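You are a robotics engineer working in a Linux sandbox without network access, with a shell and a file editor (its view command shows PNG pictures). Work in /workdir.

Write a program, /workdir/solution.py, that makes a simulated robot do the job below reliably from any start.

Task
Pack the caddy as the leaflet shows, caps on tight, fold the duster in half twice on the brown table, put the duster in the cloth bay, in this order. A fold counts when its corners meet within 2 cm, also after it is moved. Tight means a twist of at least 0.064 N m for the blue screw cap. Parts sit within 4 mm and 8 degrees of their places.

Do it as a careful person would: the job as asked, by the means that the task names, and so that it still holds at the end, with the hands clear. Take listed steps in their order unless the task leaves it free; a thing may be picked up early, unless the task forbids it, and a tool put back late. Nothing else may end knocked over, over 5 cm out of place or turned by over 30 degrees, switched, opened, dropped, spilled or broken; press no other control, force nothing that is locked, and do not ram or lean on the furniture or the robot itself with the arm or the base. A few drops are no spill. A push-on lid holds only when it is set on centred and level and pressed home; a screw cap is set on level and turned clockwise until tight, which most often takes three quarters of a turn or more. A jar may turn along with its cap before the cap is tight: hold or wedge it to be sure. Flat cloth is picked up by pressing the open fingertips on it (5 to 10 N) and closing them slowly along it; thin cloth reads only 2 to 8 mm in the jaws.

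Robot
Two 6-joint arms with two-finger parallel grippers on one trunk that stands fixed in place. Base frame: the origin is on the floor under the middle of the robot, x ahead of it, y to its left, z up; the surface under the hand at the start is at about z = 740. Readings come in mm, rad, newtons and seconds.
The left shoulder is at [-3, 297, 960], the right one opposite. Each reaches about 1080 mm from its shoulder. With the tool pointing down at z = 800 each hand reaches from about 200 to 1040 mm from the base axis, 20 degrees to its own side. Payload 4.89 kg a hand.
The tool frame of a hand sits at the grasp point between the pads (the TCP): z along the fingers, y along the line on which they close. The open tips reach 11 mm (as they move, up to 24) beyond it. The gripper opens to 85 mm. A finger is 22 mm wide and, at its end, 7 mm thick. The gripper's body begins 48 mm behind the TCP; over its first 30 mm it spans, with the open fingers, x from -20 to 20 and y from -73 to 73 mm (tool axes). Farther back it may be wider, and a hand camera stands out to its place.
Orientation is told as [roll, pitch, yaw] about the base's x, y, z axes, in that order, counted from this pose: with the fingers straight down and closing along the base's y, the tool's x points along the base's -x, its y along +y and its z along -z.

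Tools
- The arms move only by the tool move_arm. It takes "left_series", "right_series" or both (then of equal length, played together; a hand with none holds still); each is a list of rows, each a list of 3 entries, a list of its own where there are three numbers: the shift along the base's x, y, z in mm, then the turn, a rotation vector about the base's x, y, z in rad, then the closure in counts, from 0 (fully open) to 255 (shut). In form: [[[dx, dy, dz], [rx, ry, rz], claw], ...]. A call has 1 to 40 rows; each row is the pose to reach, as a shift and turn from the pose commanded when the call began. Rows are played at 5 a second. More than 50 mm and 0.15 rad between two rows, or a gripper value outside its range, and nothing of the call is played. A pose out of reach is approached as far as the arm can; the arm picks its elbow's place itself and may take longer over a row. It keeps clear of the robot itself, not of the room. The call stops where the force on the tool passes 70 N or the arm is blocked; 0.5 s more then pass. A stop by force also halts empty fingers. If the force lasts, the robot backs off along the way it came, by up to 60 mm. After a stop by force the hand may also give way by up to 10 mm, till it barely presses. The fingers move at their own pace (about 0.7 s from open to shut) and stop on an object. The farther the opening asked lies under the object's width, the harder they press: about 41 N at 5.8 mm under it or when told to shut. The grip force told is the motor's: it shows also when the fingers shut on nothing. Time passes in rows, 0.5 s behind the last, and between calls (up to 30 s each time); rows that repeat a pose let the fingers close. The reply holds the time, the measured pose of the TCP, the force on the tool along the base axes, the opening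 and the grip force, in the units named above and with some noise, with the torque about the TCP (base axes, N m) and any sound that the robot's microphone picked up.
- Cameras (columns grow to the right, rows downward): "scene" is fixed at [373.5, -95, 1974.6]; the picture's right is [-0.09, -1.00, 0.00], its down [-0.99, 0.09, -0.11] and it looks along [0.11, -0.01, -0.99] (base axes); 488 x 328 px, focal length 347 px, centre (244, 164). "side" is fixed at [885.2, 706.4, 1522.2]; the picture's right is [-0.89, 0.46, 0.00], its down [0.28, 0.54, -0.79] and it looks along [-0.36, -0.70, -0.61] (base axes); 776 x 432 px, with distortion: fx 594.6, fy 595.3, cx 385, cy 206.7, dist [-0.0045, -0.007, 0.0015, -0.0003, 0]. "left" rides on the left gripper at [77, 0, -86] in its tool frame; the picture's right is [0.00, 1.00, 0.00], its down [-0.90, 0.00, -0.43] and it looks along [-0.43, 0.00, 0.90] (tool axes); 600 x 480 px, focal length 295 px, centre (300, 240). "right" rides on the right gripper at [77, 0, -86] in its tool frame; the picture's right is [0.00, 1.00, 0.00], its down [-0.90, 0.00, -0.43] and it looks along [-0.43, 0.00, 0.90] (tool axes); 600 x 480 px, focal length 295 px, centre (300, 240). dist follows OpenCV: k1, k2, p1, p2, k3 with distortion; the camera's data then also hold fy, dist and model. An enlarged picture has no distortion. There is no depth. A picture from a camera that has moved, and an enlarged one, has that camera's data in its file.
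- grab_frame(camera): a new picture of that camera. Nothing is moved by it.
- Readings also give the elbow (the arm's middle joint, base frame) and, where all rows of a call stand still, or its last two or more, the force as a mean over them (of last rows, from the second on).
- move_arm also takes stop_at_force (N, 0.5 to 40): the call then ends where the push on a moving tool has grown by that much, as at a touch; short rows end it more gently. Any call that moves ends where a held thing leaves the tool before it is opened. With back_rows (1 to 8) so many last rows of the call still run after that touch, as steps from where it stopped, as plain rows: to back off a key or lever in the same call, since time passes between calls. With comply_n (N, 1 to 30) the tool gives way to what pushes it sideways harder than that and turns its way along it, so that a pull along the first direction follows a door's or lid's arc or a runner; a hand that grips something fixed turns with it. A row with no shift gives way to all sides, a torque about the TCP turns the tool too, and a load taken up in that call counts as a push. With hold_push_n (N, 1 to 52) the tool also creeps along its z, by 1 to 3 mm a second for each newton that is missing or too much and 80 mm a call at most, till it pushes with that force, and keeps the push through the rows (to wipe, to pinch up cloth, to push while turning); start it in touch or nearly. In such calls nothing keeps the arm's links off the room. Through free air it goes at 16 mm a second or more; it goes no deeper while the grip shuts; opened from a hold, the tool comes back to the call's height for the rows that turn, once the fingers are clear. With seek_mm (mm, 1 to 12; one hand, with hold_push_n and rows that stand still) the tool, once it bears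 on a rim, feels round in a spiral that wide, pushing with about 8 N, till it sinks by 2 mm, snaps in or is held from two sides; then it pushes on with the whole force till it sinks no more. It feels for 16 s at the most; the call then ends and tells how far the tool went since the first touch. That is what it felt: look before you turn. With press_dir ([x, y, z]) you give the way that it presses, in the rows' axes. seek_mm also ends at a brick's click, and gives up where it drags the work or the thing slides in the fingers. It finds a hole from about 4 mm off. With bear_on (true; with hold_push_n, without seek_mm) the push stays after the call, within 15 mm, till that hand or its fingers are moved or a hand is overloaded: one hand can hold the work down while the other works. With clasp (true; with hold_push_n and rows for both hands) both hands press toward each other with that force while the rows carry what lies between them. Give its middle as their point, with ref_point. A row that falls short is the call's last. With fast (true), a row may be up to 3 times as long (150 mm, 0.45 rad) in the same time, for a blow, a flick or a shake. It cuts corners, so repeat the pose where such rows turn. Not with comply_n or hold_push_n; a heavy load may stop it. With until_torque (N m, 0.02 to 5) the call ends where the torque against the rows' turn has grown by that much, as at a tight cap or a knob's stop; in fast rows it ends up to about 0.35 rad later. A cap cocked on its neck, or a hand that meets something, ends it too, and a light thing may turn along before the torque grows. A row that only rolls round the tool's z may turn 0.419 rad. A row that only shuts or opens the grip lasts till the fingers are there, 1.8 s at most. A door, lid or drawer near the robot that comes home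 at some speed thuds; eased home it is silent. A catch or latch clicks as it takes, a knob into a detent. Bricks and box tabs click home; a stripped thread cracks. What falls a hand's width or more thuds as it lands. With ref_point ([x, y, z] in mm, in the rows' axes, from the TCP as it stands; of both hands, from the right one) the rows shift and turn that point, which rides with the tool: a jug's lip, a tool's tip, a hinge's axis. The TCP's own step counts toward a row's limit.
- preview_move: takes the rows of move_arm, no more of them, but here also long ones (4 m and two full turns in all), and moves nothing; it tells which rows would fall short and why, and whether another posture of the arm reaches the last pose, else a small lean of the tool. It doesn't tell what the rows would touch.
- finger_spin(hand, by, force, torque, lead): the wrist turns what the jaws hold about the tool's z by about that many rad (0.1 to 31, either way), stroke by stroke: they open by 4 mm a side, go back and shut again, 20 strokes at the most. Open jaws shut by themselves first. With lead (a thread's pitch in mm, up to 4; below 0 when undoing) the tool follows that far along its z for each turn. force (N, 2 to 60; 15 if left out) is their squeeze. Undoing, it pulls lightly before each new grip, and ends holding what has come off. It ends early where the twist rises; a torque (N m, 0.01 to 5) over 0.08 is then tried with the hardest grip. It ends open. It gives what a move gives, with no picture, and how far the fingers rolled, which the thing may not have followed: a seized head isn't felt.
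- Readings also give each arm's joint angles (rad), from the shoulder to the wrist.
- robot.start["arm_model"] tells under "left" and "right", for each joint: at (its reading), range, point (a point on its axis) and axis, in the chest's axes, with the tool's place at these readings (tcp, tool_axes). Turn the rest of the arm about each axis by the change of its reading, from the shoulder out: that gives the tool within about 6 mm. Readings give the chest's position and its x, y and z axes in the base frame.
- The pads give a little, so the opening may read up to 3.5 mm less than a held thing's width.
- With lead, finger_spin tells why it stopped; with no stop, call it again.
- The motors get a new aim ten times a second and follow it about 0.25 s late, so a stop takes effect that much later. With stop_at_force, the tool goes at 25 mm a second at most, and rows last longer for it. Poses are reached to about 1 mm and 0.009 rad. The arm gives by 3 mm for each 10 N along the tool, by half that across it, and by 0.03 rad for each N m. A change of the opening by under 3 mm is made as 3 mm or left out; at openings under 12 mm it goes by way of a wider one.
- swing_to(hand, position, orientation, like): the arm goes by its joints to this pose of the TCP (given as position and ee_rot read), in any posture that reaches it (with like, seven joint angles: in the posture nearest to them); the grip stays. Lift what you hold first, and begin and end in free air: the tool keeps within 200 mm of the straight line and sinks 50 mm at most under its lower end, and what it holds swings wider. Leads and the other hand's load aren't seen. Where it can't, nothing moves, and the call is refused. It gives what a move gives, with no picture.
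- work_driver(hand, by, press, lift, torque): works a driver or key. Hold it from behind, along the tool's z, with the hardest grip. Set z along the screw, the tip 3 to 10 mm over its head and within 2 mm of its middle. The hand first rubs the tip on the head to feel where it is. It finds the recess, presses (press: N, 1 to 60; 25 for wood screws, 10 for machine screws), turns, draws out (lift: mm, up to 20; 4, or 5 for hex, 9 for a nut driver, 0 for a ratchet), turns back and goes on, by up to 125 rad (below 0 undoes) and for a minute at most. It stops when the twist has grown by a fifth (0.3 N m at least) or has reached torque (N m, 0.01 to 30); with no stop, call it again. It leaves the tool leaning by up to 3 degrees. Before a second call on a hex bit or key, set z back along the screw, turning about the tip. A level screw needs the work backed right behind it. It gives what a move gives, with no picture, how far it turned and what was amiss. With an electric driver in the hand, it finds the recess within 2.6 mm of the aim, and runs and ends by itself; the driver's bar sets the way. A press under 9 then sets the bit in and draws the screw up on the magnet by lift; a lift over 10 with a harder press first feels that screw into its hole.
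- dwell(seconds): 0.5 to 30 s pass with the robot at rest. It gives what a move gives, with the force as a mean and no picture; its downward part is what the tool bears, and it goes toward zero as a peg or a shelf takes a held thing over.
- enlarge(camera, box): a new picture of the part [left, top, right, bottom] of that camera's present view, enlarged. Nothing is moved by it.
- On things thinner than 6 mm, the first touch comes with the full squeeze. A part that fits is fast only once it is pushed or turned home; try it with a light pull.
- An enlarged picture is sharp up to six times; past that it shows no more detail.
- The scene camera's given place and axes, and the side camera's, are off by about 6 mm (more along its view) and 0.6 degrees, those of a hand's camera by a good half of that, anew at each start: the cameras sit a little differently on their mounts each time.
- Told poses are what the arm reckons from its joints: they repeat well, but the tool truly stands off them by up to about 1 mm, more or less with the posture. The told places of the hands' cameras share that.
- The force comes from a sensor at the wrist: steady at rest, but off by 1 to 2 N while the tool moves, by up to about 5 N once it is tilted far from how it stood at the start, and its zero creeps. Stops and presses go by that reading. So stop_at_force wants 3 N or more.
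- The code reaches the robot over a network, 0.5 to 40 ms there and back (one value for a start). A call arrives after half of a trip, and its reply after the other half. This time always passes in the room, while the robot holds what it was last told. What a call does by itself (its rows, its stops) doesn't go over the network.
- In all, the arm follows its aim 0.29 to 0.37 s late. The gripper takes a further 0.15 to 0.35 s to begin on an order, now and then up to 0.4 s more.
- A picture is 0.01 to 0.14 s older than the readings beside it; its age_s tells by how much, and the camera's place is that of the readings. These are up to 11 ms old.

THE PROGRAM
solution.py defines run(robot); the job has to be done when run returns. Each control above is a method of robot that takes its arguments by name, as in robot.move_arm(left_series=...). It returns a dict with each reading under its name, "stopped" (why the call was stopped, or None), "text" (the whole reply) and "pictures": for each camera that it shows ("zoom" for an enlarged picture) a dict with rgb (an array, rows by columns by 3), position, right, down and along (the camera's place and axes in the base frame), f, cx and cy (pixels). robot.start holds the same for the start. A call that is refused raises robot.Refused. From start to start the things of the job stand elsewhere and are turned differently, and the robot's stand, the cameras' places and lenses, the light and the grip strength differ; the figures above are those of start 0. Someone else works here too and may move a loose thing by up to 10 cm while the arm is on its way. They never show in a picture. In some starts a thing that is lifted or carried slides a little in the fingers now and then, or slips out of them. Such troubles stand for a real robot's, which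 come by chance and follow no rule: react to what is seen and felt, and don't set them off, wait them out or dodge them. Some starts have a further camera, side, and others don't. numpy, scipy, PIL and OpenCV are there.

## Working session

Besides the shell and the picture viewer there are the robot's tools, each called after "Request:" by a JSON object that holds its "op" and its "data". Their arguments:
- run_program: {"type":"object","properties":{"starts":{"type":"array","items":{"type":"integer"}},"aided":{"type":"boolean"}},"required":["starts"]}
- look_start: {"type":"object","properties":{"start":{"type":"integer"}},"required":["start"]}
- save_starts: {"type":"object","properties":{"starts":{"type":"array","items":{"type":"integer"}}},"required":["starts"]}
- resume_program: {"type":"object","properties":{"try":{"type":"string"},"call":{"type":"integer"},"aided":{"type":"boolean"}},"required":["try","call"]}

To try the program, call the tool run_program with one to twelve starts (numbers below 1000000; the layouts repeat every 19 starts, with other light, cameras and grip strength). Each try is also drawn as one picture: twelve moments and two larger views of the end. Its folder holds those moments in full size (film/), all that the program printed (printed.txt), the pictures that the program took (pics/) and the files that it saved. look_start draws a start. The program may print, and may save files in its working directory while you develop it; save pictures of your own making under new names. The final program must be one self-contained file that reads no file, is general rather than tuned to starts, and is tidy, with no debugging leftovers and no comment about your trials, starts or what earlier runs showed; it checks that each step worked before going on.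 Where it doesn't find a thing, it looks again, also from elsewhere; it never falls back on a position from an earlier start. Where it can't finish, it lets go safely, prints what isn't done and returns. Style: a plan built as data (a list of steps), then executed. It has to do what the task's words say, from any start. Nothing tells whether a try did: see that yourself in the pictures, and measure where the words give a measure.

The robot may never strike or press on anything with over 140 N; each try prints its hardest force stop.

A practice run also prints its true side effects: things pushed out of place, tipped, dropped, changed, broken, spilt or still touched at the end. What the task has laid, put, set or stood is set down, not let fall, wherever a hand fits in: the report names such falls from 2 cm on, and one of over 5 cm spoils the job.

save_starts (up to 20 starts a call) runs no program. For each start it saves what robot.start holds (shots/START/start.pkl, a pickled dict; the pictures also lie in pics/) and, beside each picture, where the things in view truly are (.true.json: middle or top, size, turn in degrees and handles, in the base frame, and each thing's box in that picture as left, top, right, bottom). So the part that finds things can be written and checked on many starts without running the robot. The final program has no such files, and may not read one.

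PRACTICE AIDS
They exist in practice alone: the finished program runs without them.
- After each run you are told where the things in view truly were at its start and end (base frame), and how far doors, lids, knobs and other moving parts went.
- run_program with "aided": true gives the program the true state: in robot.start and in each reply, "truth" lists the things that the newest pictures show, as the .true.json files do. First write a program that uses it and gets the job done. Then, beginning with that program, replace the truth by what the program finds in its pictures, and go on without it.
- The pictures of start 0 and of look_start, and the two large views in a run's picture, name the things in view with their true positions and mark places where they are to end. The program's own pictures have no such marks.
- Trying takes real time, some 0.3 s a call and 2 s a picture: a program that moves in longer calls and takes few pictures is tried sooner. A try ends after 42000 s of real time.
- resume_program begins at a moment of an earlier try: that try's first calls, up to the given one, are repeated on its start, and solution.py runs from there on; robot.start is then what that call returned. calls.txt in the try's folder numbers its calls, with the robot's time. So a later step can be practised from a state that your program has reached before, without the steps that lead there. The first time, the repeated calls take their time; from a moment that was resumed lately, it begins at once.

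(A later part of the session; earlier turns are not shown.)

```bash
cd /workdir; cat src/50_station.py; cat dev/full.py dev/f4.py dev/hooks.py dev/tr.py dev/resume.py; cat mk.sh tools/f4.sh
```

```text
# ------------------------------------------------------------------------- what is where, and room

WALL_GAP = 8.0          # between the table's right edge and the wall
LEAFLET_SLOPE = 0.35    # the leaflet stands behind the caddy and leans back by this much
LEAFLET_HEIGHT = 270.0
REST_HEIGHT = 19.0      # axis of a brush on the brush rest
REST_MIDDLE = 55.0      # from a brush's end to the middle between the rest's two cradles
ARM_RADIUS = 50.0
SURE, LIKELY = 0.5, 0.3 # scores of a part that is found
ROOMY = 10.0            # clearance beyond this is worth nothing more
#                    point looked at (caddy frame), distance, yaw, lean
CALIBRATION_VIEWS = [((0, -60, 24), 290, 0, 0), ((0, -60, 24), 240, -150, 10), ((0, -100, 24), 230, -90, -25),
                     ((0, -60, 24), 220, 0, -20), ((0, -100, 24), 230, 90, 30), ((-60, 100, 24), 350, 0, 0)]
SURVEY_VIEWS = [((-150, -70, 0), 380, 0, 5), ((-150, 190, 0), 380, 0, 5), ((-150, -60, 0), 360, -90, -10),
                ((-40, -60, 0), 400, 0, 10), ((-100, 330, 0), 420, 0, 0), ((-200, 60, 0), 330, 60, 15)]
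CADDY_VIEWS = [((0, -20, 24), 400, 0, 10), ((0, 40, 24), 400, 60, 15)]


class Station:
    """Both hands, and what is known of the table and the things on it."""

    def __init__(self, robot):
        self.robot = robot
        self.left, self.right = Hand(robot, "left"), Hand(robot, "right")
        self.parts = make_parts()
        self.caddy = None
        self.table = None               # a frame on the table, where the caddy first stood
        self.wall = -CADDY.HALF_Y - 60  # the wall's y in that frame, until it is measured
        self.front, self.far_end = -CADDY.HALF_X - 230, 600.0  # the table's front and left edges, likewise
        self.back = CADDY.HALF_X + 4    # the leaflet's foot is at least this far back

    @property
    def table_z(self):
        return self.table.p[2]

    def things(self, but=()):
        return [(p.shape, p.pose) for name, p in self.parts.items() if p.pose is not None and name not in but]

    def screens(self, pose, *but):
        """The things that may hide something at a pose."""
        return [(s, p) for s, p in self.things(but) + [(CADDY, self.caddy)] if norm((p.p - pose.p)[:2]) < 260]

    def on_table(self, points, margin):
        u, v, _ = np.moveaxis(self.table.into(points), -1, 0)
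        return (u > self.front + margin) & (v > self.wall + WALL_GAP + margin) & (v < self.far_end - margin)

    def room_distance(self, points):
        """Distance of points from the wall and from the space that the leaflet may take."""
        u, v, h = np.moveaxis(self.table.into(points), -1, 0)
        face = (self.back + LEAFLET_SLOPE * np.minimum(h, LEAFLET_HEIGHT) - u) * 0.94
        return np.minimum(v - self.wall, np.maximum(face, np.maximum(h - LEAFLET_HEIGHT, v - 350)))

    def distance(self, points, but=()):
        nearest = np.minimum(self.room_distance(points), CADDY.distance(self.caddy.into(points)))
        for shape, pose in self.things(but):
            nearest = np.minimum(nearest, shape.distance(pose.into(points)))
        return nearest

    def clearance(self, hand, poses, opening, but=(), load=None):
        """Free room round the hand, its arm and its load (points in the tool frame) at each pose."""
        p, R = np.array([x.p for x in poses]), np.array([x.R for x in poses])

        def placed(points):
            return p[:, None] + np.einsum("nij,kj->nki", R, points)

        fingers = finger_points(opening) if load is None else np.vstack([finger_points(opening), load])
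        balls = gripper_balls(opening)
        centres = placed(balls[:, :3])
        body = np.minimum(self.distance(centres, but), centres[..., 2] - self.table_z) - balls[:, 3]
        arm, _, easy = hand.posture(p, R)
        arm = np.minimum(self.distance(arm, but), arm[..., 2] - self.table_z - 80) - ARM_RADIUS
        tips = self.distance(placed(fingers), but) + 2
        return np.where(easy, np.minimum(np.minimum(tips.min(axis=1), body.min(axis=1)), arm.min(axis=1)), -99.0)

    def route(self, hand, goal, opening, but=(), load=None, least_rise=0.0):
        """Corners of a way to goal: up, across at the least height that is free, and down."""
        start, away = hand.pose, self.table.R[:, 1]
        ends = min(self.clearance(hand, [start, goal], opening, but, load).min(), 14.0)
        low, high = sorted((start.p[2], goal.p[2]))
        levels = [(high + least_rise + rise, rise) for rise in (0, 25, 50, 80, 120, 160)]
        levels += [(z, 400 + high - z) for z in np.arange(high - 50, max(low + least_rise, self.table_z + 170), -50)]
        best, best_room = None, -np.inf
        for (z, _), aside in sorted(itertools.product(levels, (0, 50, 110, 180)), key=lambda way: way[0][1] + way[1]):
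            up, over = (x.raised(z - x.p[2]) for x in (start, goal))
            corners = [up, up.shifted(away * aside), over.shifted(away * aside), over, goal]
            across = [x for a, b in zip(corners[:3], corners[1:4]) for x in hand.path(a, b, 20.0)]
            room = self.clearance(hand, across, opening, but, load)
            from_end = np.min([[norm(x.p - e.p) + 150 * norm(rotvec(x.R @ e.R.T)) for x in across] for e in (up, over)], axis=0)
            room = (room - np.minimum(14.0, ends - 1 + from_end / 10)).min()
            if room > best_room:
                best, best_room = corners, room
            if room >= 0:
                break
        if best_room < -9:
            raise Failed("no free way for the hand")
        return [b for a, b in zip([start] + best, best) if norm(a.p - b.p) + 100 * norm(a.R - b.R) > 0.5] or [goal]

    def travel(self, goal, opening=None, hand=None, rest=2):
        """Take an empty hand to a pose."""
        hand = hand or self.right
        stopped = hand.go(*self.route(hand, goal, max(hand.opening, opening or 0)), opening=opening, rest=rest, step=45)
        if stopped:
            raise Failed(f"the {hand.name} hand did not get there: {stopped}")

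    def viewpoint(self, target, distance, yaw, lean):
        """A pose of the right hand, clear of the room, whose camera has the target above the fingers."""
        R = self.table.R @ tool_axes(yaw, lean)
        eye = target - distance * R @ CAMERA_ON_HAND.R @ unit([0, -0.17, 1])
        pose = Pose(eye - R @ CAMERA_ON_HAND.p, R)
        pose = pose.raised(max(0.0, self.table_z + 175 - pose.p[2]))
        shifts = sorted(itertools.product((0, -40, -80, -130, 50), range(0, 150, 20), (0, 30, 60)), key=norm)
        poses = [pose.shifted(self.table.R @ s) for s in shifts]
        room = self.clearance(self.right, poses, 85.0)
        return poses[int(np.argmax(np.minimum(room, 15)))]

    def look_from(self, target, distance, yaw, lean):
        self.travel(self.viewpoint(self.table.out(target), distance, yaw, lean), opening=85)
        return self.right.look()

    # ---- the caddy and the table

    def spot_caddy(self, pictures):
        """The caddy's rough pose from the first picture that shows all of it."""
        for picture in pictures:
            view = View(picture)
            count, labels, stats, _ = cv2.connectedComponentsWithStats(view.mask("teal").astype(np.uint8))
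            for label in 1 + np.argsort(-stats[1:, cv2.CC_STAT_AREA])[:3]:
                mask = cv2.morphologyEx((labels == label).astype(np.uint8), cv2.MORPH_OPEN, np.ones((3, 3), np.uint8))
                pixels = np.argwhere(mask)[:, ::-1] + 0.5
                if len(pixels) < 200:
                    continue
                middle, size, angle = cv2.minAreaRect(view.on_level(pixels, TABLE_Z + 20)[:, :2].astype(np.float32))
                if abs(max(size) - 2 * CADDY.HALF_Y - 8) < 30 and abs(min(size) - 2 * CADDY.HALF_X - 8) < 35:
                    yaw = (angle + (90 if size[0] > size[1] else 0) + 90) % 180 - 90
                    return Pose(np.array([*middle, TABLE_Z]), turn(EZ * math.radians(yaw)))
        return None

    def park_left(self):
        hand = self.left
        high = max(hand.pose.p[2], TABLE_Z + 330)
        hand.go(hand.pose.raised(high - hand.pose.p[2]), Pose(np.array([420.0, 520.0, high]), DOWN), opening=85, step=45)

    def find_caddy(self):
        pictures = self.robot.start["pictures"]
        self.caddy = self.spot_caddy([pictures[c] for c in ("scene", "right", "side", "left") if c in pictures])
        self.park_left()
        for x, y in ((400, -380), (520, -300), (420, -150)):
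            if self.caddy is None:
                self.right.go(Pose(np.array([x, y, TABLE_Z + 380]), DOWN), rest=2)
                self.caddy = self.spot_caddy([self.robot.grab_frame(camera=c)["pictures"][c] for c in ("right", "scene")])
        if self.caddy is None:
            raise Failed("the caddy was not found")
        self.table = self.caddy

    def calibrate_camera(self):
        """Measure the caddy's pose and the right camera's true mount, from several sides and one touch."""
        hand, sightings, span = self.right, [], 28
        deck = [(x, y, CADDY.DECK_Z) for x in (-CADDY.HALF_X, CADDY.HALF_X) for y in (-CADDY.HALF_Y, CADDY.DIVIDE_Y)]
        for target, *where in CALIBRATION_VIEWS:
            self.travel(self.viewpoint(self.caddy.out(target), *where), opening=85, rest=4)
            view = hand.look_at(self.caddy.out(deck), span)
            middle = self.caddy.out(np.mean(deck, axis=0))
            pose, _ = fit([view], CADDY, self.caddy, [slide(EX, span), slide(EY, span), tip(EZ, span / 7)], pivot=middle)
            pose, quality = fit([view], CADDY, pose, [slide(EX, 3), slide(EY, 3), slide(EZ, 6), tip(EZ, 0, 2),
                                                     tip(EX, 0, 1), tip(EY, 0, 1)], pivot=middle)
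            if quality > 0.45:
                sightings.append((view, *edge_matches(view, CADDY, pose)))
                hand.mount, self.caddy, _ = calibrate(sightings, self.caddy)
                self.table, span = self.caddy, 14
        if len(sightings) < 3:
            raise Failed("the caddy could not be measured")
        spot = self.caddy @ Pose(CADDY.BARE_DECK + EZ * (finger_reach(0) + 7), DOWN)
        self.travel(spot.raised(40), opening=0, rest=0)
        hand.go(spot, step=20)
        touched = hand.creep(-14 * EZ, 1.0, 3.5)
        deck_z = hand.pose.p[2] - finger_reach(0) if touched else None
        hand.go(spot.raised(60))
        hand.mount, self.caddy, misfit = calibrate(sightings, self.caddy, deck_z)
        self.table = self.caddy
        if misfit > 1.0:
            raise Failed("the views of the caddy disagree")

    def follow_caddy(self, pose):
        """Take a new pose of the caddy, and of what stands in it."""
        for part in self.parts.values():
            if part.packed:
                part.pose = pose @ self.caddy.inverse() @ part.pose
        self.caddy = pose

    def caddy_in_place(self, view, others):
        """Whether the caddy's floor shows in a picture where it should."""
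        points = self.caddy.out(CADDY.TOP)
        seen = view.sees(points, others)
        return seen.sum() < 10 or view.shows("teal", points[seen]).mean() > 0.8

    def find_caddy_again(self):
        """Measure the caddy anew from above, after it has been moved."""
        for where in CADDY_VIEWS:
            self.travel(self.viewpoint(self.table.out(where[0]), *where[1:]))
            view, best = self.right.look(), (self.caddy, 0.0)
            shifts = np.array([(x, y, 0.0) for x in range(-130, 131, 6) for y in range(-130, 131, 6)])
            for angle in (0, -8, 8, -16, 16):
                start = Pose(self.caddy.p, turn(EZ * math.radians(angle)) @ self.caddy.R)
                cover = view.shows("teal", start.out(CADDY.TOP) + shifts[:, None]).mean(axis=1)
                freedoms = [slide(EX, 14), slide(EY, 14), tip(EZ, 5)]
                best = max(best, fit([view], CADDY, start.shifted(shifts[np.argmax(cover)]), freedoms), key=second)
            if best[1] > 0.45:
                return self.follow_caddy(best[0])
        raise Failed("the caddy was not found")

    def table_edge(self, views, us, vs, axis):
        """Where the brown ends in a grid of places, along us (axis 0) or vs (axis 1)."""
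        points = self.table.out(np.stack(np.broadcast_arrays(us[:, None], vs, 0.0), axis=-1))
        votes = sum((view.sees(points) & ~view.shows("yellow", points)) * (view.shows("brown", points) - 0.3) for view in views)
        return (us, vs)[axis][np.argmax(np.cumsum(votes.sum(axis=1 - axis)))]

    def measure_table(self, views):
        """Find the table's front edge and its right edge, behind which the wall stands."""
        self.front = self.table_edge(views, np.arange(-CADDY.HALF_X - 30, -420, -1.0), np.arange(-200.0, 300, 10), 0)
        across = np.arange(-CADDY.HALF_Y - 30, -380, -1.0)
        self.wall = self.table_edge(views, np.arange(self.front + 20, 100, 8), across, 1) - WALL_GAP

    # ---- the parts

    def postures(self, part, standing):
        """The ways a part can rest: (axes, offset of its foot from the spot on the floor under its middle)."""
        if standing:
            return [(np.eye(3), np.zeros(3))]
        shape = part.shape
        heights = [shape.radius] if part.stands else [REST_HEIGHT, part.width / 2 + 1]
        return [(frame_along(heading(a)), EZ * h - heading(a) * shape.height / 2) for a in range(0, 360, 10) for h in heights]

    def refine(self, name, views, pose, span):
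        """Fit a resting part near a pose. Gives the pose and a score from its edges and colours."""
        shape, others = self.parts[name].shape, self.screens(pose, name)
        freedoms = [slide(EX, span), slide(EY, span)] + ([] if pose.axis[2] > 0.7 else [tip(EZ, min(span, 6))])
        pose, quality = fit(views, shape, pose, freedoms, others, pivot=pose.out(EZ * shape.height / 2))
        colour, shown = colour_match(views, shape, pose.p[None], pose.R, others)
        return pose, float(quality * colour[0] * min(1.0, shown[0] / 0.5))

    def search(self, name, views, standing):
        """Look for a part all over the table. Gives the likeliest pose, or None, and its score."""
        part = self.parts[name]
        shape, others = part.shape, self.things([name])
        for view in views if "slate" in shape.colours else ():  # wall, floor and gripper are as dark as the part
            points = view.on_level(view.pixels(), self.table_z)
            view.mask("slate")[~(self.on_table(points, 5) & view.sees(points))] = False
        spots = np.stack(np.broadcast_arrays(np.arange(self.front + 8, CADDY.HALF_X + 10, 4)[:, None],
                                             np.arange(self.wall + 22, self.far_end, 4), 0.0), axis=-1).reshape(-1, 3)
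        spots = self.table.out(spots)
        spots[:, 2] += CADDY.floor(self.caddy.into(spots))
        postures = self.postures(part, standing)
        middles = spots + postures[0][1] + postures[0][0][:, 2] * shape.height / 2
        girth = 0.6 * float(shape.radius_at(shape.height / 2))
        likely = np.any([view.sees(middles) & view.shows(c, middles) for view in views for c in set(shape.skin[3])], axis=0)
        for other, pose in others:
            likely &= other.distance(pose.into(middles)) > girth
        spots = spots[likely]
        if not len(spots):
            return None, 0.0
        scores = np.array([colour_match(views, shape, spots + offset, R)[0] for R, offset in postures])
        core = np.linspace(girth, shape.height - girth, 7)[:, None] * EZ
        for row, (R, offset) in zip(scores, postures):
            row *= CADDY.distance(self.caddy.into((spots + offset)[:, None] + core @ R.T)).min(axis=1) > girth - 0.5
        heights = np.array([offset[2] for _, offset in postures])
        best = None, 0.0
        for _ in range(12):
            i, j = np.unravel_index(np.argmax(scores), scores.shape)
            if scores[i, j] < max(0.4, best[1]):
                break
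            scores[np.ix_(heights == heights[i], np.linalg.norm(spots - spots[j], axis=1) < 14)] = 0
            best = max(best, self.refine(name, views, Pose(spots[j] + postures[i][1], postures[i][0]), 7), key=second)
        return best

    def survey(self):
        """Find the caddy, the wall and all the parts."""
        self.find_caddy()
        self.calibrate_camera()
        views = [self.look_from(*where) for where in SURVEY_VIEWS[:3]]
        self.measure_table(views)
        for name, part in self.parts.items():
            pose, score = self.search(name, views, part.stands)
            part.pose = pose if score > SURE else None
        for name, part in self.parts.items():
            if part.pose is None:
                self.find_again(name)

    def find_again(self, name):
        """Look for a part from one place after another, also for one that has fallen over."""
        part, views, best = self.parts[name], [], (None, 0.0)
        part.pose = None
        for where in SURVEY_VIEWS:
            views = views[-2:] + [self.look_from(*where)]
            if len(views) > 1:
                best = max(best, *(self.search(name, views, standing) for standing in {part.stands, False}), key=second)
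            if best[1] > SURE:
                break
        if best[1] < LIKELY:
            raise Failed(f"the {name} was not found")
        part.pose = best[0]

    def gone(self, view):
        """The loose parts that should show in a picture where they were, and don't."""
        names = []
        for name, part in self.parts.items():
            if part.pose is not None and not part.packed:
                colour, shown = colour_match([view], part.shape, part.pose.p[None], part.pose.R, self.things([name]), spill=0)
                if shown[0] > 0.6 and colour[0] < 0.35:
                    names.append(name)
        return names
import json,glob,traceback
def corners(): return np.array(TRUE['duster']['own_corners'])
def layout():
    for s in range(19):
        for f in glob.glob(f'/workdir/shots/{s}/pics/*.true.json'):
            d=json.load(open(f))
            for t in (d if isinstance(d,list) else d.get('things',d)):
                if t['name']=='duster' and np.abs(np.array(t['own_corners'])-corners()).max()<2.5: return s
def show(st,tag):
    if 'duster' not in TRUE: return log('##',tag)
    c=corners(); d=c[:,None]-c; D=TRUE['duster']
    log('##',tag,'3d %.0f'%np.linalg.norm(d,axis=-1).max(),'c1',st.table.into(c[1]).round().astype(int).tolist(),'rel',(c[[2,3,0]]-c[1]).round().astype(int).tolist(),'top',int(D['top_z']),'open',D['lies_open'],'w',st.right.opening)
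def peek(st,tag): st.right.look(); show(st,tag)
wrap_after(Folder,'find_duster',lambda s,r,*a: show(s,'seen'))
wrap_after(Folder,'hook_poses',lambda s,r,*a: log('hook',a[1],r[0][:,2],r[0][:,1],r[1],s.table.into(r[2][2])))
PEEK=[None,0]
def peeky(n):
    o=getattr(Hand,n)
    def g(h,*a,**k):
        top=PEEK[1]==0; PEEK[1]+=1
        try: r=o(h,*a,**k)
        finally: PEEK[1]-=1
        if PEEK[0] and top: peek(*PEEK[0])
        return r
    setattr(Hand,n,g)
for n in('go','play','follow','set_opening'): peeky(n)

def quick(st):
    st.find_caddy(); st.calibrate_camera(); st.wall=-257; st.front=-315
    for n,p in st.parts.items():
        t=TRUE.get(TN[n])
        if t and p.stands: p.pose=Pose(np.r_[t['centre'][:2],740.])
def save2(st):
    save(st,'state_%03d'%NCALL[0]); pickle.dump(dict(duster_at=st.duster_at,depth=st.depth,crease=st.crease),open('duster_%03d.pkl'%NCALL[0],'wb'))
def variant(s):
    V=eval(open('/workdir/dev/variant').read()).get(s,{}); log('layout',s,V)
    for k,v in V.items():
        if k in HOOK: HOOK[k]=v
        else: globals()[k]=v
def steps(st,plan):
    for what,m,a in plan:
        for k in range(3):
            try:
                log('=====',what); PEEK[0]=(st,m) if m in('draw_into_bay','release_corners') else None
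                getattr(st,m)(*a); save2(st); break
            except (Failed,st.robot.Refused) as e:
                log('FAILED',e); print('FAILED',what,e); PEEK[0]=None
                try: st.recover()
                except Failed as e: log('RECOVER FAILED',e)
        if m=='survey': report(st)
    PEEK[0]=None; st.find_duster(SIDE/2,SIDE/2,8); log('## end',(st.caddy@Pose(CADDY.BAY)).into(TRUE['duster']['centre']))
def run(robot):
    st=Folder(Spy(robot)); variant(layout())
    try: steps(st,PLAN)
    except Exception as e: log('CRASH',traceback.format_exc()); print('CRASH',repr(e)[:200])
    finally: done(st)
exec(open('/workdir/dev/full.py').read().split('def run(')[0])
def run(robot):
    st=Folder(Spy(robot)); variant(layout())
    try:
        quick(st); st.draw_to_edge(); st.first_fold(); save2(st); st.second_fold(); save2(st); st.grip_corners(); PEEK[0]=None
        st.right.go(st.right.pose.shifted(np.array([30,-40,60.]))); peek(st,'lifted')
    except Exception as e: log('CRASH',traceback.format_exc()); print('CRASH',repr(e)[:200])
    finally: done(st)

# ======================= development hooks (not part of the final program)
import pickle, time, functools, os
np.set_printoptions(precision=2,suppress=True,linewidth=170)
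TN={'dropper bottle':'dropper bottle','spray can':'red spray can','dust blower':'dust blower','polish jar':'polish jar','swab tube':'swab tube','blue cap':'blue screw cap','red cap':'red snap cap','green cap':'green push cap','blue brush':'soft dusting brush','black brush':'stiff flux brush'}
LOG=open('log.txt','w'); TRUE={}; NCALL=[0]; NOW=[0.0]; T0=time.time(); DUMP=[]
def log(*a):
    print('[%d %.0fs]'%(NCALL[0],NOW[0]),*[('%.2f'%x if isinstance(x,(float,np.floating)) else x) for x in a],file=LOG,flush=True)
class Spy:
    def __init__(s,r):
        pickle.dump(r.start,open('start.pkl','wb')); s.r=r; s.start=r.start; s.Refused=r.Refused; s.note(r.start)
    def note(s,r):
        for t in r.get('truth') or []: TRUE[t['name']]=t
        NOW[0]=r.get('time_s',NOW[0])
    def __getattr__(s,n):
        def call(**k):
            r=getattr(s.r,n)(**k); NCALL[0]+=1; s.note(r)
            opts={a:b for a,b in k.items() if 'series' not in a and a not in('camera','box')}
            extra=[l for l in r['text'].split('\n') if l and not l.startswith(('left_','right_','chest','time_s','right joints','left joints','taken','stopped','head pan')) and 'times; it has' not in l]
            if opts or r['stopped'] or extra:
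                h='left' if 'left_series' in k and 'right_series' not in k else 'right'
                log('   ',n,opts,'->',(r['stopped'] or '').replace('the force on the tool changed by as much as was asked; the commanded pose now','TOUCH')[:110],extra or '',*([np.array(r[h+'_position']),'F',np.array(r[h+'_force']),'Tz',r[h+'_wrist_torque'][2],'w',r[h+'_opening']] if h+'_position' in r else []))
            return r
        return call
def brief(x):
    if isinstance(x,Pose): return 'P(%s ax %s)'%(x.p,x.axis)
    if isinstance(x,(float,np.floating)): return '%.2f'%x
    if isinstance(x,(tuple,list)): return '('+', '.join(brief(y) for y in x[:6])+')'
    if isinstance(x,View): return 'view'
    if isinstance(x,(Hand,Station,Lathe,Caddy,Part)): return getattr(x,'name','.')
    return str(x)[:90]
def trace(cls,*names):
    for n in names:
        def wrap(f,n=n):
            @functools.wraps(f)
            def g(*a,**k):
                t=time.process_time()
                try: r=f(*a,**k)
                except Exception as e: log(n,[x for x in a if isinstance(x,str)],'RAISED',repr(e)); raise
                nm=[x for x in a if isinstance(x,str)]; tr=TRUE.get(TN.get(nm[0])) if nm else None
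                log(n,*nm,'->',brief(r),('true %s t%s'%(tr['centre'],tr['tilt']) if tr else ''),'(%.1fs)'%(time.process_time()-t) if time.process_time()-t>1 else '')
                return r
            return g
        if cls is None: globals()[n]=wrap(globals()[n])
        else: setattr(cls,n,wrap(getattr(cls,n)))
def vdict(v):
    return dict(rgb=cv2.imencode('.png',v.rgb)[1],position=v.told.p,right=v.told.R[:,0],down=v.told.R[:,1],along=v.told.R[:,2],f=v.focal[0],cx=v.centre[0],cy=v.centre[1],cam=(v.camera.p,v.camera.R),hand=v.hand and (v.hand.p,v.hand.R),w=v.opening,call=getattr(v,'call',0),corners=TRUE.get('duster',{}).get('own_corners'))
VIEWS={}
_vi=View.__init__
def _init(s,*a,**k):
    _vi(s,*a,**k); s.call=NCALL[0]; VIEWS[s.call]=vdict(s)
View.__init__=_init
_fit=fit
def fit(views,shape,pose,freedoms,others=(),pivot=None):
    r=_fit(views,shape,pose,freedoms,others,pivot)
    if len(views)==1 and views[0].focal[0]>296:
        v=views[0]; im=(255*(v.rgb/255.)**.75).astype(np.uint8)
        for u in v.project(visible_contour(v,shape,r[0],others)[0]): cv2.circle(im,(int(u[0]),int(u[1])),1,(0,255,255),-1)
        cv2.putText(im,'q%.2f'%r[1],(5,470),0,.6,(255,255,0),2); cv2.imwrite('fit_%03d_%s.jpg'%(v.call,'c' if shape is CADDY else '%d'%getattr(shape,'shape',shape).height),im[...,::-1])
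    return r
def save(st,tag='state'):
    pickle.dump(dict(caddy=st.caddy and (st.caddy.p,st.caddy.R),table=st.table and (st.table.p,st.table.R),wall=st.wall,front=st.front,far_end=st.far_end,mount=st.right.mount,parts={n:(p.pose and (p.pose.p,p.pose.R),p.packed) for n,p in st.parts.items()}),open(tag+'.pkl','wb'))
def done(st):
    save(st); pickle.dump(VIEWS,open('views.pkl','wb')); log('END real %.0fs'%(time.time()-T0))
def report(st):
    log('caddy',st.caddy.p,'yaw',math.degrees(rotvec(st.caddy.R)[2]),'wall',st.wall,'mount',st.right.mount,'true bay',TRUE.get('cloth bay',{}).get('top'))
    for n,p in st.parts.items():
        t=TRUE.get(TN[n]); c=None if p.pose is None else p.pose.out(EZ*p.shape.height/2)
        log('  ',n,c,'err',None if c is None or not t else c-t['centre'])
trace(Station,'find_again','find_caddy_again'); trace(Packer,'confirm','press_on','tighten','recover','move_to_stopover')
def wrap_after(cls,n,f):
    o=getattr(cls,n)
    def g(s,*a,**k):
        r=o(s,*a,**k); f(s,r,*a); return r
    setattr(cls,n,g)
def tru(s,n,po):
    t=TRUE.get(TN[n]); return '%s t%s'%(po.out(EZ*s.parts[n].shape.height/2)-t['centre'],t['tilt']) if t else None
wrap_after(Packer,'look_again_at_hold',lambda s,r,*a: log('   hold',s.held,brief(s.right.pose@s.hold),'err',tru(s,s.held,s.right.pose@s.hold)))
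wrap_after(Station,'follow_caddy',lambda s,r,*a: log('   caddy',s.caddy.p))
wrap_after(Packer,'note_hold',lambda s,r,*a: log('   held',s.held,'w',s.right.opening,'tool',brief(s.right.pose),'hold',brief(s.hold),'err',tru(s,s.held,s.right.pose@s.hold)))
wrap_after(Packer,'lower_onto',lambda s,r,*a: log('   lowered: above',s.above(a[0])))
wrap_after(Station,'gone',lambda s,r,*a: r and log('   GONE',r))
wrap_after(Station,'caddy_in_place',lambda s,r,*a: r or log('   CADDY NOT IN PLACE'))
wrap_after(Station,'refine',lambda s,r,*a: len(a[1])==1 and log('   refine',a[0],'score',r[1],'err',tru(s,a[0],r[0])))
def restore(robot,run,tag,cls=None):
    s=int(run.split('start')[1]); spy=Spy(robot); first=pickle.load(open(f'/workdir/shots/{s%19}/start.pkl','rb')) if s<19 else pickle.load(open(f'/workdir/runs/{run}/start.pkl','rb'))
    if 'right_position' not in robot.start: now=robot.dwell(seconds=0.5)
    else: now=robot.start
    spy.start={**first,**{k:v for k,v in now.items() if k!='pictures'}}
    st=(cls or Packer)(spy); d=pickle.load(open(f'/workdir/runs/{run}/{tag}.pkl','rb'))
    st.caddy=Pose(*d['caddy']); st.table=Pose(*d.get('table',d['caddy'])); st.wall=d['wall']; st.right.mount=d['mount']; st.front=d.get('front',-316); st.far_end=d.get('far_end',622)
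    for n,(po,pk) in d['parts'].items(): st.parts[n].pose=po and Pose(*po); st.parts[n].packed=pk
    return st
#!/bin/bash
# dev build: mk.sh <entry>
cd /workdir; cat src/[1-9]*.py dev/hooks.py dev/tr.py dev/resume.py dev/$1.py > solution.py; mkdir -p /tmp/ld; cd /tmp/ld; python -c "import runpy; runpy.run_path('/workdir/solution.py')['run']; print('loads')"
#!/bin/bash
cd /workdir; for r in runs/$1_*; do echo "== $r $(grep -h '] layout' $r/log.txt | cut -d' ' -f4-)"; grep -h "CRASH\|FAILED\|out of reach" $r/log.txt | cut -c1-200; grep -h '## \|\] hook' $r/log.txt | tail -n +${2:-3} | sed 's/.*## //; s/.*\] hook/hook/; s/, /,/g; s/  */ /g'; done
```

```bash
cd /workdir; cat src/60_packing.py
```

```text
# ------------------------------------------------------------------------------------- packing

class Lost(Failed):
    """The part is no longer in the jaws."""


LEANS = (0, 10, -10, 20, -20, 29, -29, 37, -37, 45, -45)  # of the tool from a part's axis, in degrees
CROSS_LEANS = tuple(side * (90 + lean) for side in (1, -1) for lean in (0, 15, -15, 30, -30, 45))
MOST_LEAN = 50.0      # of the tool from the vertical
BITES = (18.0, 9.0)   # from the fingertips to where the pads bear
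PAD_HALF_WIDTH = 11.0
RELEASE_GAP = 7.0     # the jaws open this much wider than the part to let go
TIGHT = 0.064         # N m at which the screw cap counts as tight
CAP_TOE = 7.0         # the fingertips grip the screw cap this far above its rim's place when it is home
STROKE_STEP = 0.12
MOST_TURNS = 5
TRIES = 4


def spins(pose):
    """A round part's pose, turned about its own axis in all the ways that keep its y level."""
    return [Pose(pose.p, pose.R @ turn(EZ * math.radians(a))) for a in range(0, 360, 10 if pose.axis[2] > 0.7 else 180)]


def snap_heard(reply):
    return any(line.startswith("heard") and "snap" in line for line in reply["text"].splitlines())


def lean_of(tool):
    return degrees_between(tool.axis, -EZ)


class Packer(Station):
    """Takes the parts with the right hand and puts them where they belong."""

    def __init__(self, robot):
        super().__init__(robot)
        self.held = None          # name of the part in the jaws
        self.hold = None          # its pose in the tool frame
        self.held_opening = None  # what the opening read when it was gripped
        self.origin = None        # where it was taken from

    # ---- choosing a grip

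    def grip(self, part, lean, at, bite, poses):
        """The tool's pose in the part's frame, and how long a line the pads touch.

        The pads bear on the part at height `at`, at most `bite` from their tips: less, where the
        fingers would touch the floor with the part at one of the poses.
        """
        sine, cosine = abs(math.sin(math.radians(lean))), math.cos(math.radians(lean))
        for pose in poses:
            if pose.axis[2] > 0.7:
                bite = min(bite, (at - part.toe - PAD_HALF_WIDTH * sine) / max(cosine, 0.01))
            else:
                local = self.caddy.into(pose.out(EZ * at))
                depth = min(13.0, local[2] - CADDY.floor(local) - 1.8)
                bite = min(bite, (depth - PAD_HALF_WIDTH * abs(cosine)) / max(sine, 0.01))
        along = np.arange(-30.0, 30.0)
        touch = ((np.abs(along * sine) < PAD_HALF_WIDTH) & (bite + along * cosine > 0)
                 & (part.shape.radius_at(at + along) > part.width / 2 - 1))
        R = tool_axes(0, lean)
        return Pose(EZ * at - R[:, 2] * (finger_reach(part.width) - bite), R), float(touch.sum())

    def room_above(self, tools, opening, but):
        """The least clearance on the way straight down to each tool pose."""
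        rises = (0, 20, 45, 80)
        room = self.clearance(self.right, [tool.raised(r) for tool in tools for r in rises], opening, but)
        return np.where([lean_of(tool) < MOST_LEAN for tool in tools], room.reshape(-1, len(rises)).min(axis=1), -99.0)

    def placement(self, name, hold, goal, near=None):
        """The best tool pose that brings a part, held so, to its goal, and the clearance there."""
        tools = [pose @ hold.inverse() for pose in spins(goal)]
        room = self.room_above(tools, self.parts[name].width + RELEASE_GAP, [name])
        roll = self.right.posture(np.array([t.p for t in tools]), np.array([t.R for t in tools]))[1]
        away = [norm(rotvec(t.R @ near.R.T)) if near else 0.0 for t in tools]
        i = np.argmax(np.minimum(room, ROOMY) + 0.02 * np.minimum(room, 40) - 0.6 * np.array(away) - 0.4 * np.abs(roll))
        return tools[i], room[i]

    def choose_grip(self, name, start, goal, leans, least_room=0.0):
        """How to take a part from start so that it can be put at goal: (score, its pose, grip, opening), or None."""
        part, options = self.parts[name], []
        at = part.grip_at if max(start.axis[2], goal.axis[2]) > 0.7 else min(part.shape.height / 2, REST_MIDDLE)
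        balls = gripper_balls(part.width)
        for lean, bite in itertools.product(leans, BITES):
            grip, touch = self.grip(part, lean, at, bite, (start, goal))
            poses = [pose for pose in spins(start) if lean_of(pose @ grip) < MOST_LEAN]
            if not poses or touch < 7 or (part.shape.distance(grip.out(balls[:, :3])) - balls[:, 3]).min() < 2.5:
                continue
            target, room_there = self.placement(name, grip.inverse(), goal)
            away = np.array([norm(rotvec((pose @ grip).R @ target.R.T)) for pose in poses])
            for gap in (20, 13, 8) if room_there > least_room else ():
                opening = min(85.0, part.width + gap)
                room = np.minimum(self.room_above([pose @ grip for pose in poses], opening, [name]), room_there)
                score = (np.minimum(room, ROOMY) + 0.02 * np.minimum(room, 40) + 0.2 * gap + 0.15 * min(touch, 25)
                         - 0.04 * (lean_of(target) + lean_of(poses[0] @ grip)) - 0.4 * away + (lean <= 0))
                options += [(score[i], poses[i], grip, opening) for i in np.flatnonzero(room > least_room)]
        return max(options, key=lambda option: option[0], default=None)

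    def stopovers(self, name):
        """Free places in the empty cloth bay for a part, standing if it stands now and lying if it lies."""
        part, bay = self.parts[name], self.caddy @ Pose(CADDY.BAY)
        if part.pose.axis[2] > 0.7:
            poses = [bay @ Pose(np.array([x, y, 0.0])) for y in (55, 0) for x in (-45, 15)]
        else:
            back, up = part.shape.height / 2 + 12, EZ * part.width / 2
            poses = [bay @ Pose(up - back * heading(a), frame_along(heading(a))) for a in (-135, 180, 135, 90, -90, -45)]
        return [pose for pose in poses if all(shape.distance(at.into(pose.out(part.shape.rings))).min() > 25
                                              for shape, at in self.things([name]))]

    # ---- taking and carrying

    def notice_moves(self, trusted):
        """Look whether the loose parts are still in their places; find those that are not. Tells whether any moved.

        Those that turn up where they were join the set of trusted ones, which are not doubted again.
        """
        view = self.right.look()
        caddy_moved = not self.caddy_in_place(view, self.things())
        missed = {name: self.parts[name].pose for name in self.gone(view) if name not in trusted}
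        if caddy_moved:
            self.find_caddy_again()
        for name in missed:
            self.parts[name].pose = None
        for name, pose in missed.items():
            self.find_again(name)
            if norm(self.parts[name].pose.p - pose.p) < 4:
                trusted.add(name)
        return caddy_moved or bool(missed)

    def take(self, name, goal, leans):
        """Grip a part so that it can be put at goal. Tells whether there was such a grip."""
        hand, part, trusted = self.right, self.parts[name], set()
        for _ in range(TRIES + 1):
            if part.pose is None:
                self.find_again(name)
            choice = self.choose_grip(name, part.pose, goal, leans)
            if choice is None:
                return False
            _, part.pose, grip, opening = choice
            tool = part.pose @ grip
            rise = part.pose.out(part.shape.rings)[:, 2].max() + 18 - tool.out(finger_points(opening))[:, 2].min()
            self.travel(tool.raised(rise), opening, rest=3)
            if self.notice_moves(trusted):
                continue
            pose, score = self.refine(name, [hand.look_at(part.pose.out(part.shape.rings), 14)], part.pose, 12)
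            shift, part.pose = norm(pose.p - part.pose.p), pose if score > 0.2 else None
            if part.pose is None or shift > 6:
                continue
            tool = pose @ grip
            hand.go(tool.raised(rise - 8), step=12)
            if hand.creep(tool.p - hand.pose.p, 5.0, 5) or hand.go(tool, rest=1):
                hand.go(tool.raised(rise))
                continue
            hand.set_opening(part.width - part.squeeze, 5)
            if not -part.give < hand.opening - part.width < 2.5:
                hand.set_opening(opening)
                hand.go(tool.raised(rise))
                continue
            self.held, self.held_opening, self.origin, part.pose = name, hand.opening, pose, None
            self.note_hold(hand.pose.inverse() @ pose, 0.0)
            return True
        part.pose = None
        raise Failed(f"the {name} could not be gripped")

    def note_hold(self, hold, play):
        """Keep how the part sits in the jaws, which draw it to their middle but for some play."""
        axis = unit(hold.axis * (1, 0, 1))
        self.hold = Pose(np.clip(hold.p, (-np.inf, -play, -np.inf), (np.inf, play, np.inf)), np.c_[np.cross(EY, axis), EY, axis])

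    def look_at_held(self, *more):
        points = (self.right.pose @ self.hold).out(self.parts[self.held].shape.rings)
        return self.right.look_at(np.vstack([points, *more]), 14)

    def look_again_at_hold(self, view):
        """Follow the held part if a picture shows clearly that it has slid down in the fingers, or tipped."""
        hand, part = self.right, self.parts[self.held]
        pose, across = hand.pose @ self.hold, hand.pose.R[:, 1]
        shape = Squeezed(part.shape, min(1.0, (hand.opening + 0.7) / part.width))
        pads = pose.out(EZ * pose.into(hand.pose.out(EZ * (finger_reach(hand.opening) - 12)))[2])
        #          what the fit has to gain, its freedoms
        guesses = [(0.0, [slide(EZ, 0, 0.3), tip(across, 0, 0.3)]), (0.04, [slide(EZ, 20, 6), tip(across, 0, 0.5)])]
        if part.stands:  # a slender part looks much the same when it tips toward the camera
            guesses.append((0.25, [slide(EZ, 14, 6), tip(across, 12, 4)]))
        fits = [(fit([view], shape, pose, [slide(across, 0, 0.5), *freedoms], self.screens(pose), pads), gain)
                for gain, freedoms in guesses]
        pose, quality = max(fits, key=lambda f: f[0][1] - f[1])[0]
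        if quality > 0.4:
            self.note_hold(hand.pose.inverse() @ pose, 1.0)

    def check_hold(self, stopped=None):
        if self.right.opening < self.held_opening - 3.2 or "left the tool" in (stopped or ""):
            raise Lost(f"the {self.held} slipped out of the jaws")
        if stopped:
            raise Failed(f"the hand was stopped with the {self.held}: {stopped}")

    def carry(self, goal):
        """Bring the held part to a pose."""
        hand, part = self.right, self.parts[self.held]
        tool, room = self.placement(self.held, self.hold, goal, near=hand.pose)
        if room < -3:
            raise Failed(f"there is no room for the hand with the {self.held}")
        load = self.hold.out(part.shape.rings)
        lowest = (hand.pose.out(load)[:, 2].min(), tool.out(load)[:, 2].min())
        corners = self.route(hand, tool, hand.opening, load=load, least_rise=max(0.0, self.table_z + 45 - max(lowest)))
        self.check_hold(hand.go(*corners, rest=3))

    def move_held(self, pose, **options):
        """Take the held part straight to a pose near by, whatever its spin there."""
        now = self.right.pose @ self.hold
        goal = Pose(pose.p, swing(now.axis, pose.axis) @ now.R)
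        self.check_hold(self.right.go(goal @ self.hold.inverse(), **options))

    def above(self, goal):
        """How far the held part's foot is above a goal."""
        return float((self.right.pose @ self.hold).p[2] - goal.p[2])

    def let_go(self, pose):
        """Open the jaws, with the part resting at pose, and rise clear of it."""
        hand, part = self.right, self.parts[self.held]
        part.pose, self.held = pose, None
        hand.ease()
        hand.set_opening(part.width + RELEASE_GAP, 5)
        top = pose.out(part.shape.rings)[:, 2].max()
        hand.go(hand.pose.raised(top + 18 - hand.pose.out(finger_points(hand.opening))[:, 2].min()), rest=2, step=25)

    def set_down(self, goal):
        """Put the held part down on whatever is under it."""
        self.carry(goal.raised(20))
        self.look_again_at_hold(self.look_at_held())
        self.move_held(goal.raised(12), step=10)
        self.right.creep(-18 * EZ, 1.5, 3)
        self.let_go(goal)

    def move_to_stopover(self, name, suits):
        """Put a part down at a stopover that suits the next grip."""
        leans = LEANS if self.parts[name].pose.axis[2] > 0.7 else CROSS_LEANS
        for stopover in self.stopovers(name):
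            if suits(stopover) and self.take(name, stopover, leans):
                return self.set_down(stopover)
        raise Failed(f"the hand cannot get at the {name}")

    def take_for(self, name, goal, leans=LEANS):
        """Grip a part for a goal, by way of a stopover if the hand cannot get at it as it is."""
        if not self.take(name, goal, leans):
            self.move_to_stopover(name, lambda pose: self.choose_grip(name, pose, goal, leans, 2.0))
            if not self.take(name, goal, leans):
                raise Failed(f"the hand cannot get at the {name}")

    # ---- the steps

    def seat_pose(self, seat):
        x, y, _, _, floor = CADDY.SEATS[seat]
        return self.caddy @ Pose(np.array([x, y, floor]))

    def make_room(self, seats):
        """Take caps out of corners that the hand could not get into once the containers stand in their seats."""
        caps = [name for name in self.parts if "cap" in name and not self.parts[name].packed]
        loose = {name: self.parts[name].pose for name in seats}
        for name, seat in seats.items():
            self.parts[name].pose = self.seat_pose(seat)
        shut_in = [name for name in caps if not self.choose_grip(name, self.parts[name].pose, self.stopovers(name)[0], LEANS, 5.0)]
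        for name, pose in loose.items():
            self.parts[name].pose = pose
        for name in shut_in:
            self.move_to_stopover(name, lambda pose: True)

    def take_aim(self, target):
        """Measure the held part and the caddy near a target in one picture. Gives the picture."""
        view = self.look_at_held(circle(target, 45, 8)[0])
        self.look_again_at_hold(view)
        others = self.things() + [(self.parts[self.held].shape, self.right.pose @ self.hold)]
        pose, quality = fit([view], CADDY, self.caddy, [slide(EX, 5), slide(EY, 5), tip(EZ, 0, 0.1)], others, target)
        if quality > 0.5:
            self.follow_caddy(pose)
        elif not self.caddy_in_place(self.right.look(), others):
            raise Failed("the caddy has been moved")
        return view

    def lower_onto(self, goal):
        """Bring the held part over a goal and lower it until it touches."""
        self.move_held(goal.raised(self.above(goal)), step=6, rest=1)
        self.right.creep(-EZ * (self.above(goal) + 6), 2.0, 4)
        self.check_hold()

    def seat(self, name, seat):
        """Stand a part in its pocket or socket."""
        hand, part = self.right, self.parts[name]
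        depth = CADDY.SEATS[seat][3] - CADDY.SEATS[seat][4]
        if part.pose is not None and norm(part.pose.p - self.seat_pose(seat).p) < 3 and self.confirm(name):
            return
        self.take_for(name, self.seat_pose(seat))
        for miss in (0, 0, 4, -4):  # pictures tell least about the part's distance from the camera
            self.carry(self.seat_pose(seat).raised(depth + 16))
            self.take_aim(self.seat_pose(seat).p + EZ * depth)
            goal = self.seat_pose(seat)
            self.lower_onto(goal.shifted(np.cross(hand.pose.R[:, 1], EZ) * miss))
            if self.above(goal) > depth - 6:
                hand.push(10, seek_mm=5)
            elif self.above(goal) > 2:
                hand.push(12)
            self.check_hold()
            if self.above(goal) < 11:  # short of the floor by a little only if it has slid in the fingers
                self.let_go(goal)
                if not self.confirm(name):
                    raise Failed(f"the {name} does not sit right")
                return
            hand.ease()
            hand.go(hand.pose.raised(max(5.0, depth + 16 - self.above(goal))), step=12)
        raise Failed(f"the {name} does not go into its place")

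    def confirm(self, name):
        """Check that a part sits where it was put: from where the hand is, and if need be from the side."""
        part = self.parts[name]
        freedoms = [slide(EX, 2, 1), slide(EY, 2, 1), slide(EZ, 8, 2)]
        for where in (None, (260, 0, -20), (260, 70, 25)):
            if where:
                self.travel(self.viewpoint(part.pose.out(EZ * part.shape.height / 2), *where))
            view = self.right.look_at(part.pose.out(part.shape.rings), 14)
            others = self.screens(part.pose, name)
            pose, quality = fit([view], part.shape, part.pose, freedoms, others)
            colour = colour_match([view], part.shape, pose.p[None], pose.R, others)[0][0]
            if quality > 0.35 and colour > 0.25 and norm(pose.p - part.pose.p) < 3.5:
                part.packed = True
                return True
        part.pose = None
        return False

    def bring_cap(self, name, onto, height, leans):
        """Set a cap on its container, centred and level. Gives the pose that it has when it is home."""
        hand, body = self.right, self.parts[onto]
        self.take_for(name, body.pose.raised(height), leans)
        self.carry(body.pose.raised(body.shape.height + 14))
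        view = self.take_aim(body.pose.out(EZ * height))
        others = self.screens(body.pose, onto) + [(self.parts[name].shape, hand.pose @ self.hold)]
        pose, quality = fit([view], body.shape, body.pose, [slide(EX, 2, 0.3), slide(EY, 2, 0.3)], others)
        goal = (pose if quality > 0.5 else body.pose).raised(height)
        self.lower_onto(goal)
        return goal

    def feel_top(self, point):
        """Set the shut fingertips lightly on a cap. Gives how far above a point they touch."""
        hand = self.right
        tips = hand.pose.out(finger_points(0))
        lowest = tips[tips[:, 2] < tips[:, 2].min() + 1.5].mean(axis=0)
        over = hand.pose.shifted(point - lowest)
        hand.go(over.raised(25), opening=0, rest=3, step=15)
        hand.go(over.raised(12), step=12)
        hand.creep(-17 * EZ, 1.2, 3.5)
        return hand.pose.p[2] - over.p[2]

    def press_on(self, point):
        """Press on a cap with the shut fingertips. Tells whether its top is down at a point then."""
        hand = self.right
        proud = self.feel_top(point)
        level = hand.pose.p[2] - proud
        snapped = any(snap_heard(hand.push(force)) for force in (25, 38, 50))
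        hand.ease()
        return snapped or hand.pose.p[2] < level + 1.8

    def lift_off(self):
        self.right.go(self.right.pose.raised(30), opening=60, rest=3)

    def push_cap(self, name, onto, height):
        """Set a cap on and press it home."""
        hand = self.right
        goal = self.bring_cap(name, onto, height, LEANS)
        snapped = snap_heard(hand.reply) or any(snap_heard(hand.push(force)) for force in (10, 21))
        self.let_go(goal)
        if not snapped:
            snapped = self.press_on(goal.out(EZ * self.parts[name].shape.height))
            self.lift_off()
        if not snapped or not self.confirm(name):
            self.parts[name].pose = None
            raise Failed(f"the {name} is not home")

    def stroke(self, axis, way):
        """Poses that turn the hand about an upright axis (way -1: clockwise) as far as the wrist and the room allow."""
        hand = self.right
        poses = [hand.pose.turned(turn(EZ * way * STROKE_STEP * i), axis) for i in range(1, 45)]
        free = self.clearance(hand, poses, self.parts[self.held].width + 9, [self.held, "dropper bottle"]) > 1
        return poses[:max(int(np.argmin(np.r_[free, False])) - 3, 0)]

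    def regrip_cap(self, goal):
        """Let go of the screw cap, turn back, and grip it again, well above the bottle's shoulder."""
        hand, cap = self.right, self.parts[self.held]
        hand.ease()
        hand.set_opening(cap.width + 9)
        hand.go(Pose(goal.p + EZ * (CAP_TOE + finger_reach(cap.width)), hand.pose.R), step=6)
        hand.follow(self.stroke(goal.p, 1))
        hand.set_opening(cap.width - cap.squeeze, 5)
        self.check_hold()

    def screw_cap(self, name, onto, height):
        """Screw a cap on, pressing down so that the bottle stays put, until the twist is well over TIGHT."""
        hand = self.right
        goal = self.bring_cap(name, onto, height, (0,))
        slack, turned, tight = hand.torque[2], 0.0, False
        try:
            while not tight and turned < MOST_TURNS * 2 * math.pi:
                stroke = self.stroke(goal.p, -1)
                stopped = hand.follow(stroke, hold_push_n=18, until_torque=1.5 * TIGHT)
                turned += max(STROKE_STEP * len(stroke), 1.0)
                self.regrip_cap(goal)
                tight = (stopped or turned > MOST_TURNS * math.pi) and self.tighten(goal, slack)
        finally:
            self.let_go(goal)
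        proud = self.feel_top(goal.out(EZ * self.parts[name].shape.height))
        self.lift_off()
        if not tight or proud > 2 or not self.confirm(name):
            raise Failed(f"the {name} is not home and tight")

    def tighten(self, goal, slack):
        """Turn on in small steps, pressing harder each time. Tells whether the twist has got high enough."""
        hand = self.right
        for force in (15, 19, 22, 22):
            hand.push(force, 4)
            hand.follow([hand.pose.turned(turn(-EZ * 0.02 * i), goal.p) for i in range(1, 6)], hold_push_n=force)
            if hand.pose.p[2] - finger_reach(hand.opening) < goal.p[2]:  # the fingers may bear on the bottle
                return False
            if hand.torque[2] - slack > 1.5 * TIGHT:
                return True
        return False

    def recover(self):
        """After a step has gone wrong: put down what is still held, and get the hand out of the way."""
        hand = self.right
        hand.ease()
        if self.held:
            part, name = self.parts[self.held], self.held
            try:
                self.check_hold()
                hand.go(hand.pose.raised(25), step=12)
                self.set_down(self.origin)
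            except Failed:
                self.held, self.parts[name].pose = None, None
                hand.set_opening(part.width + RELEASE_GAP)
        hand.go(hand.pose.raised(max(0.0, self.table_z + 190 - hand.pose.p[2])), step=20)
        if not self.caddy_in_place(self.look_from(*CADDY_VIEWS[0]), self.things()):
            self.find_caddy_again()
```

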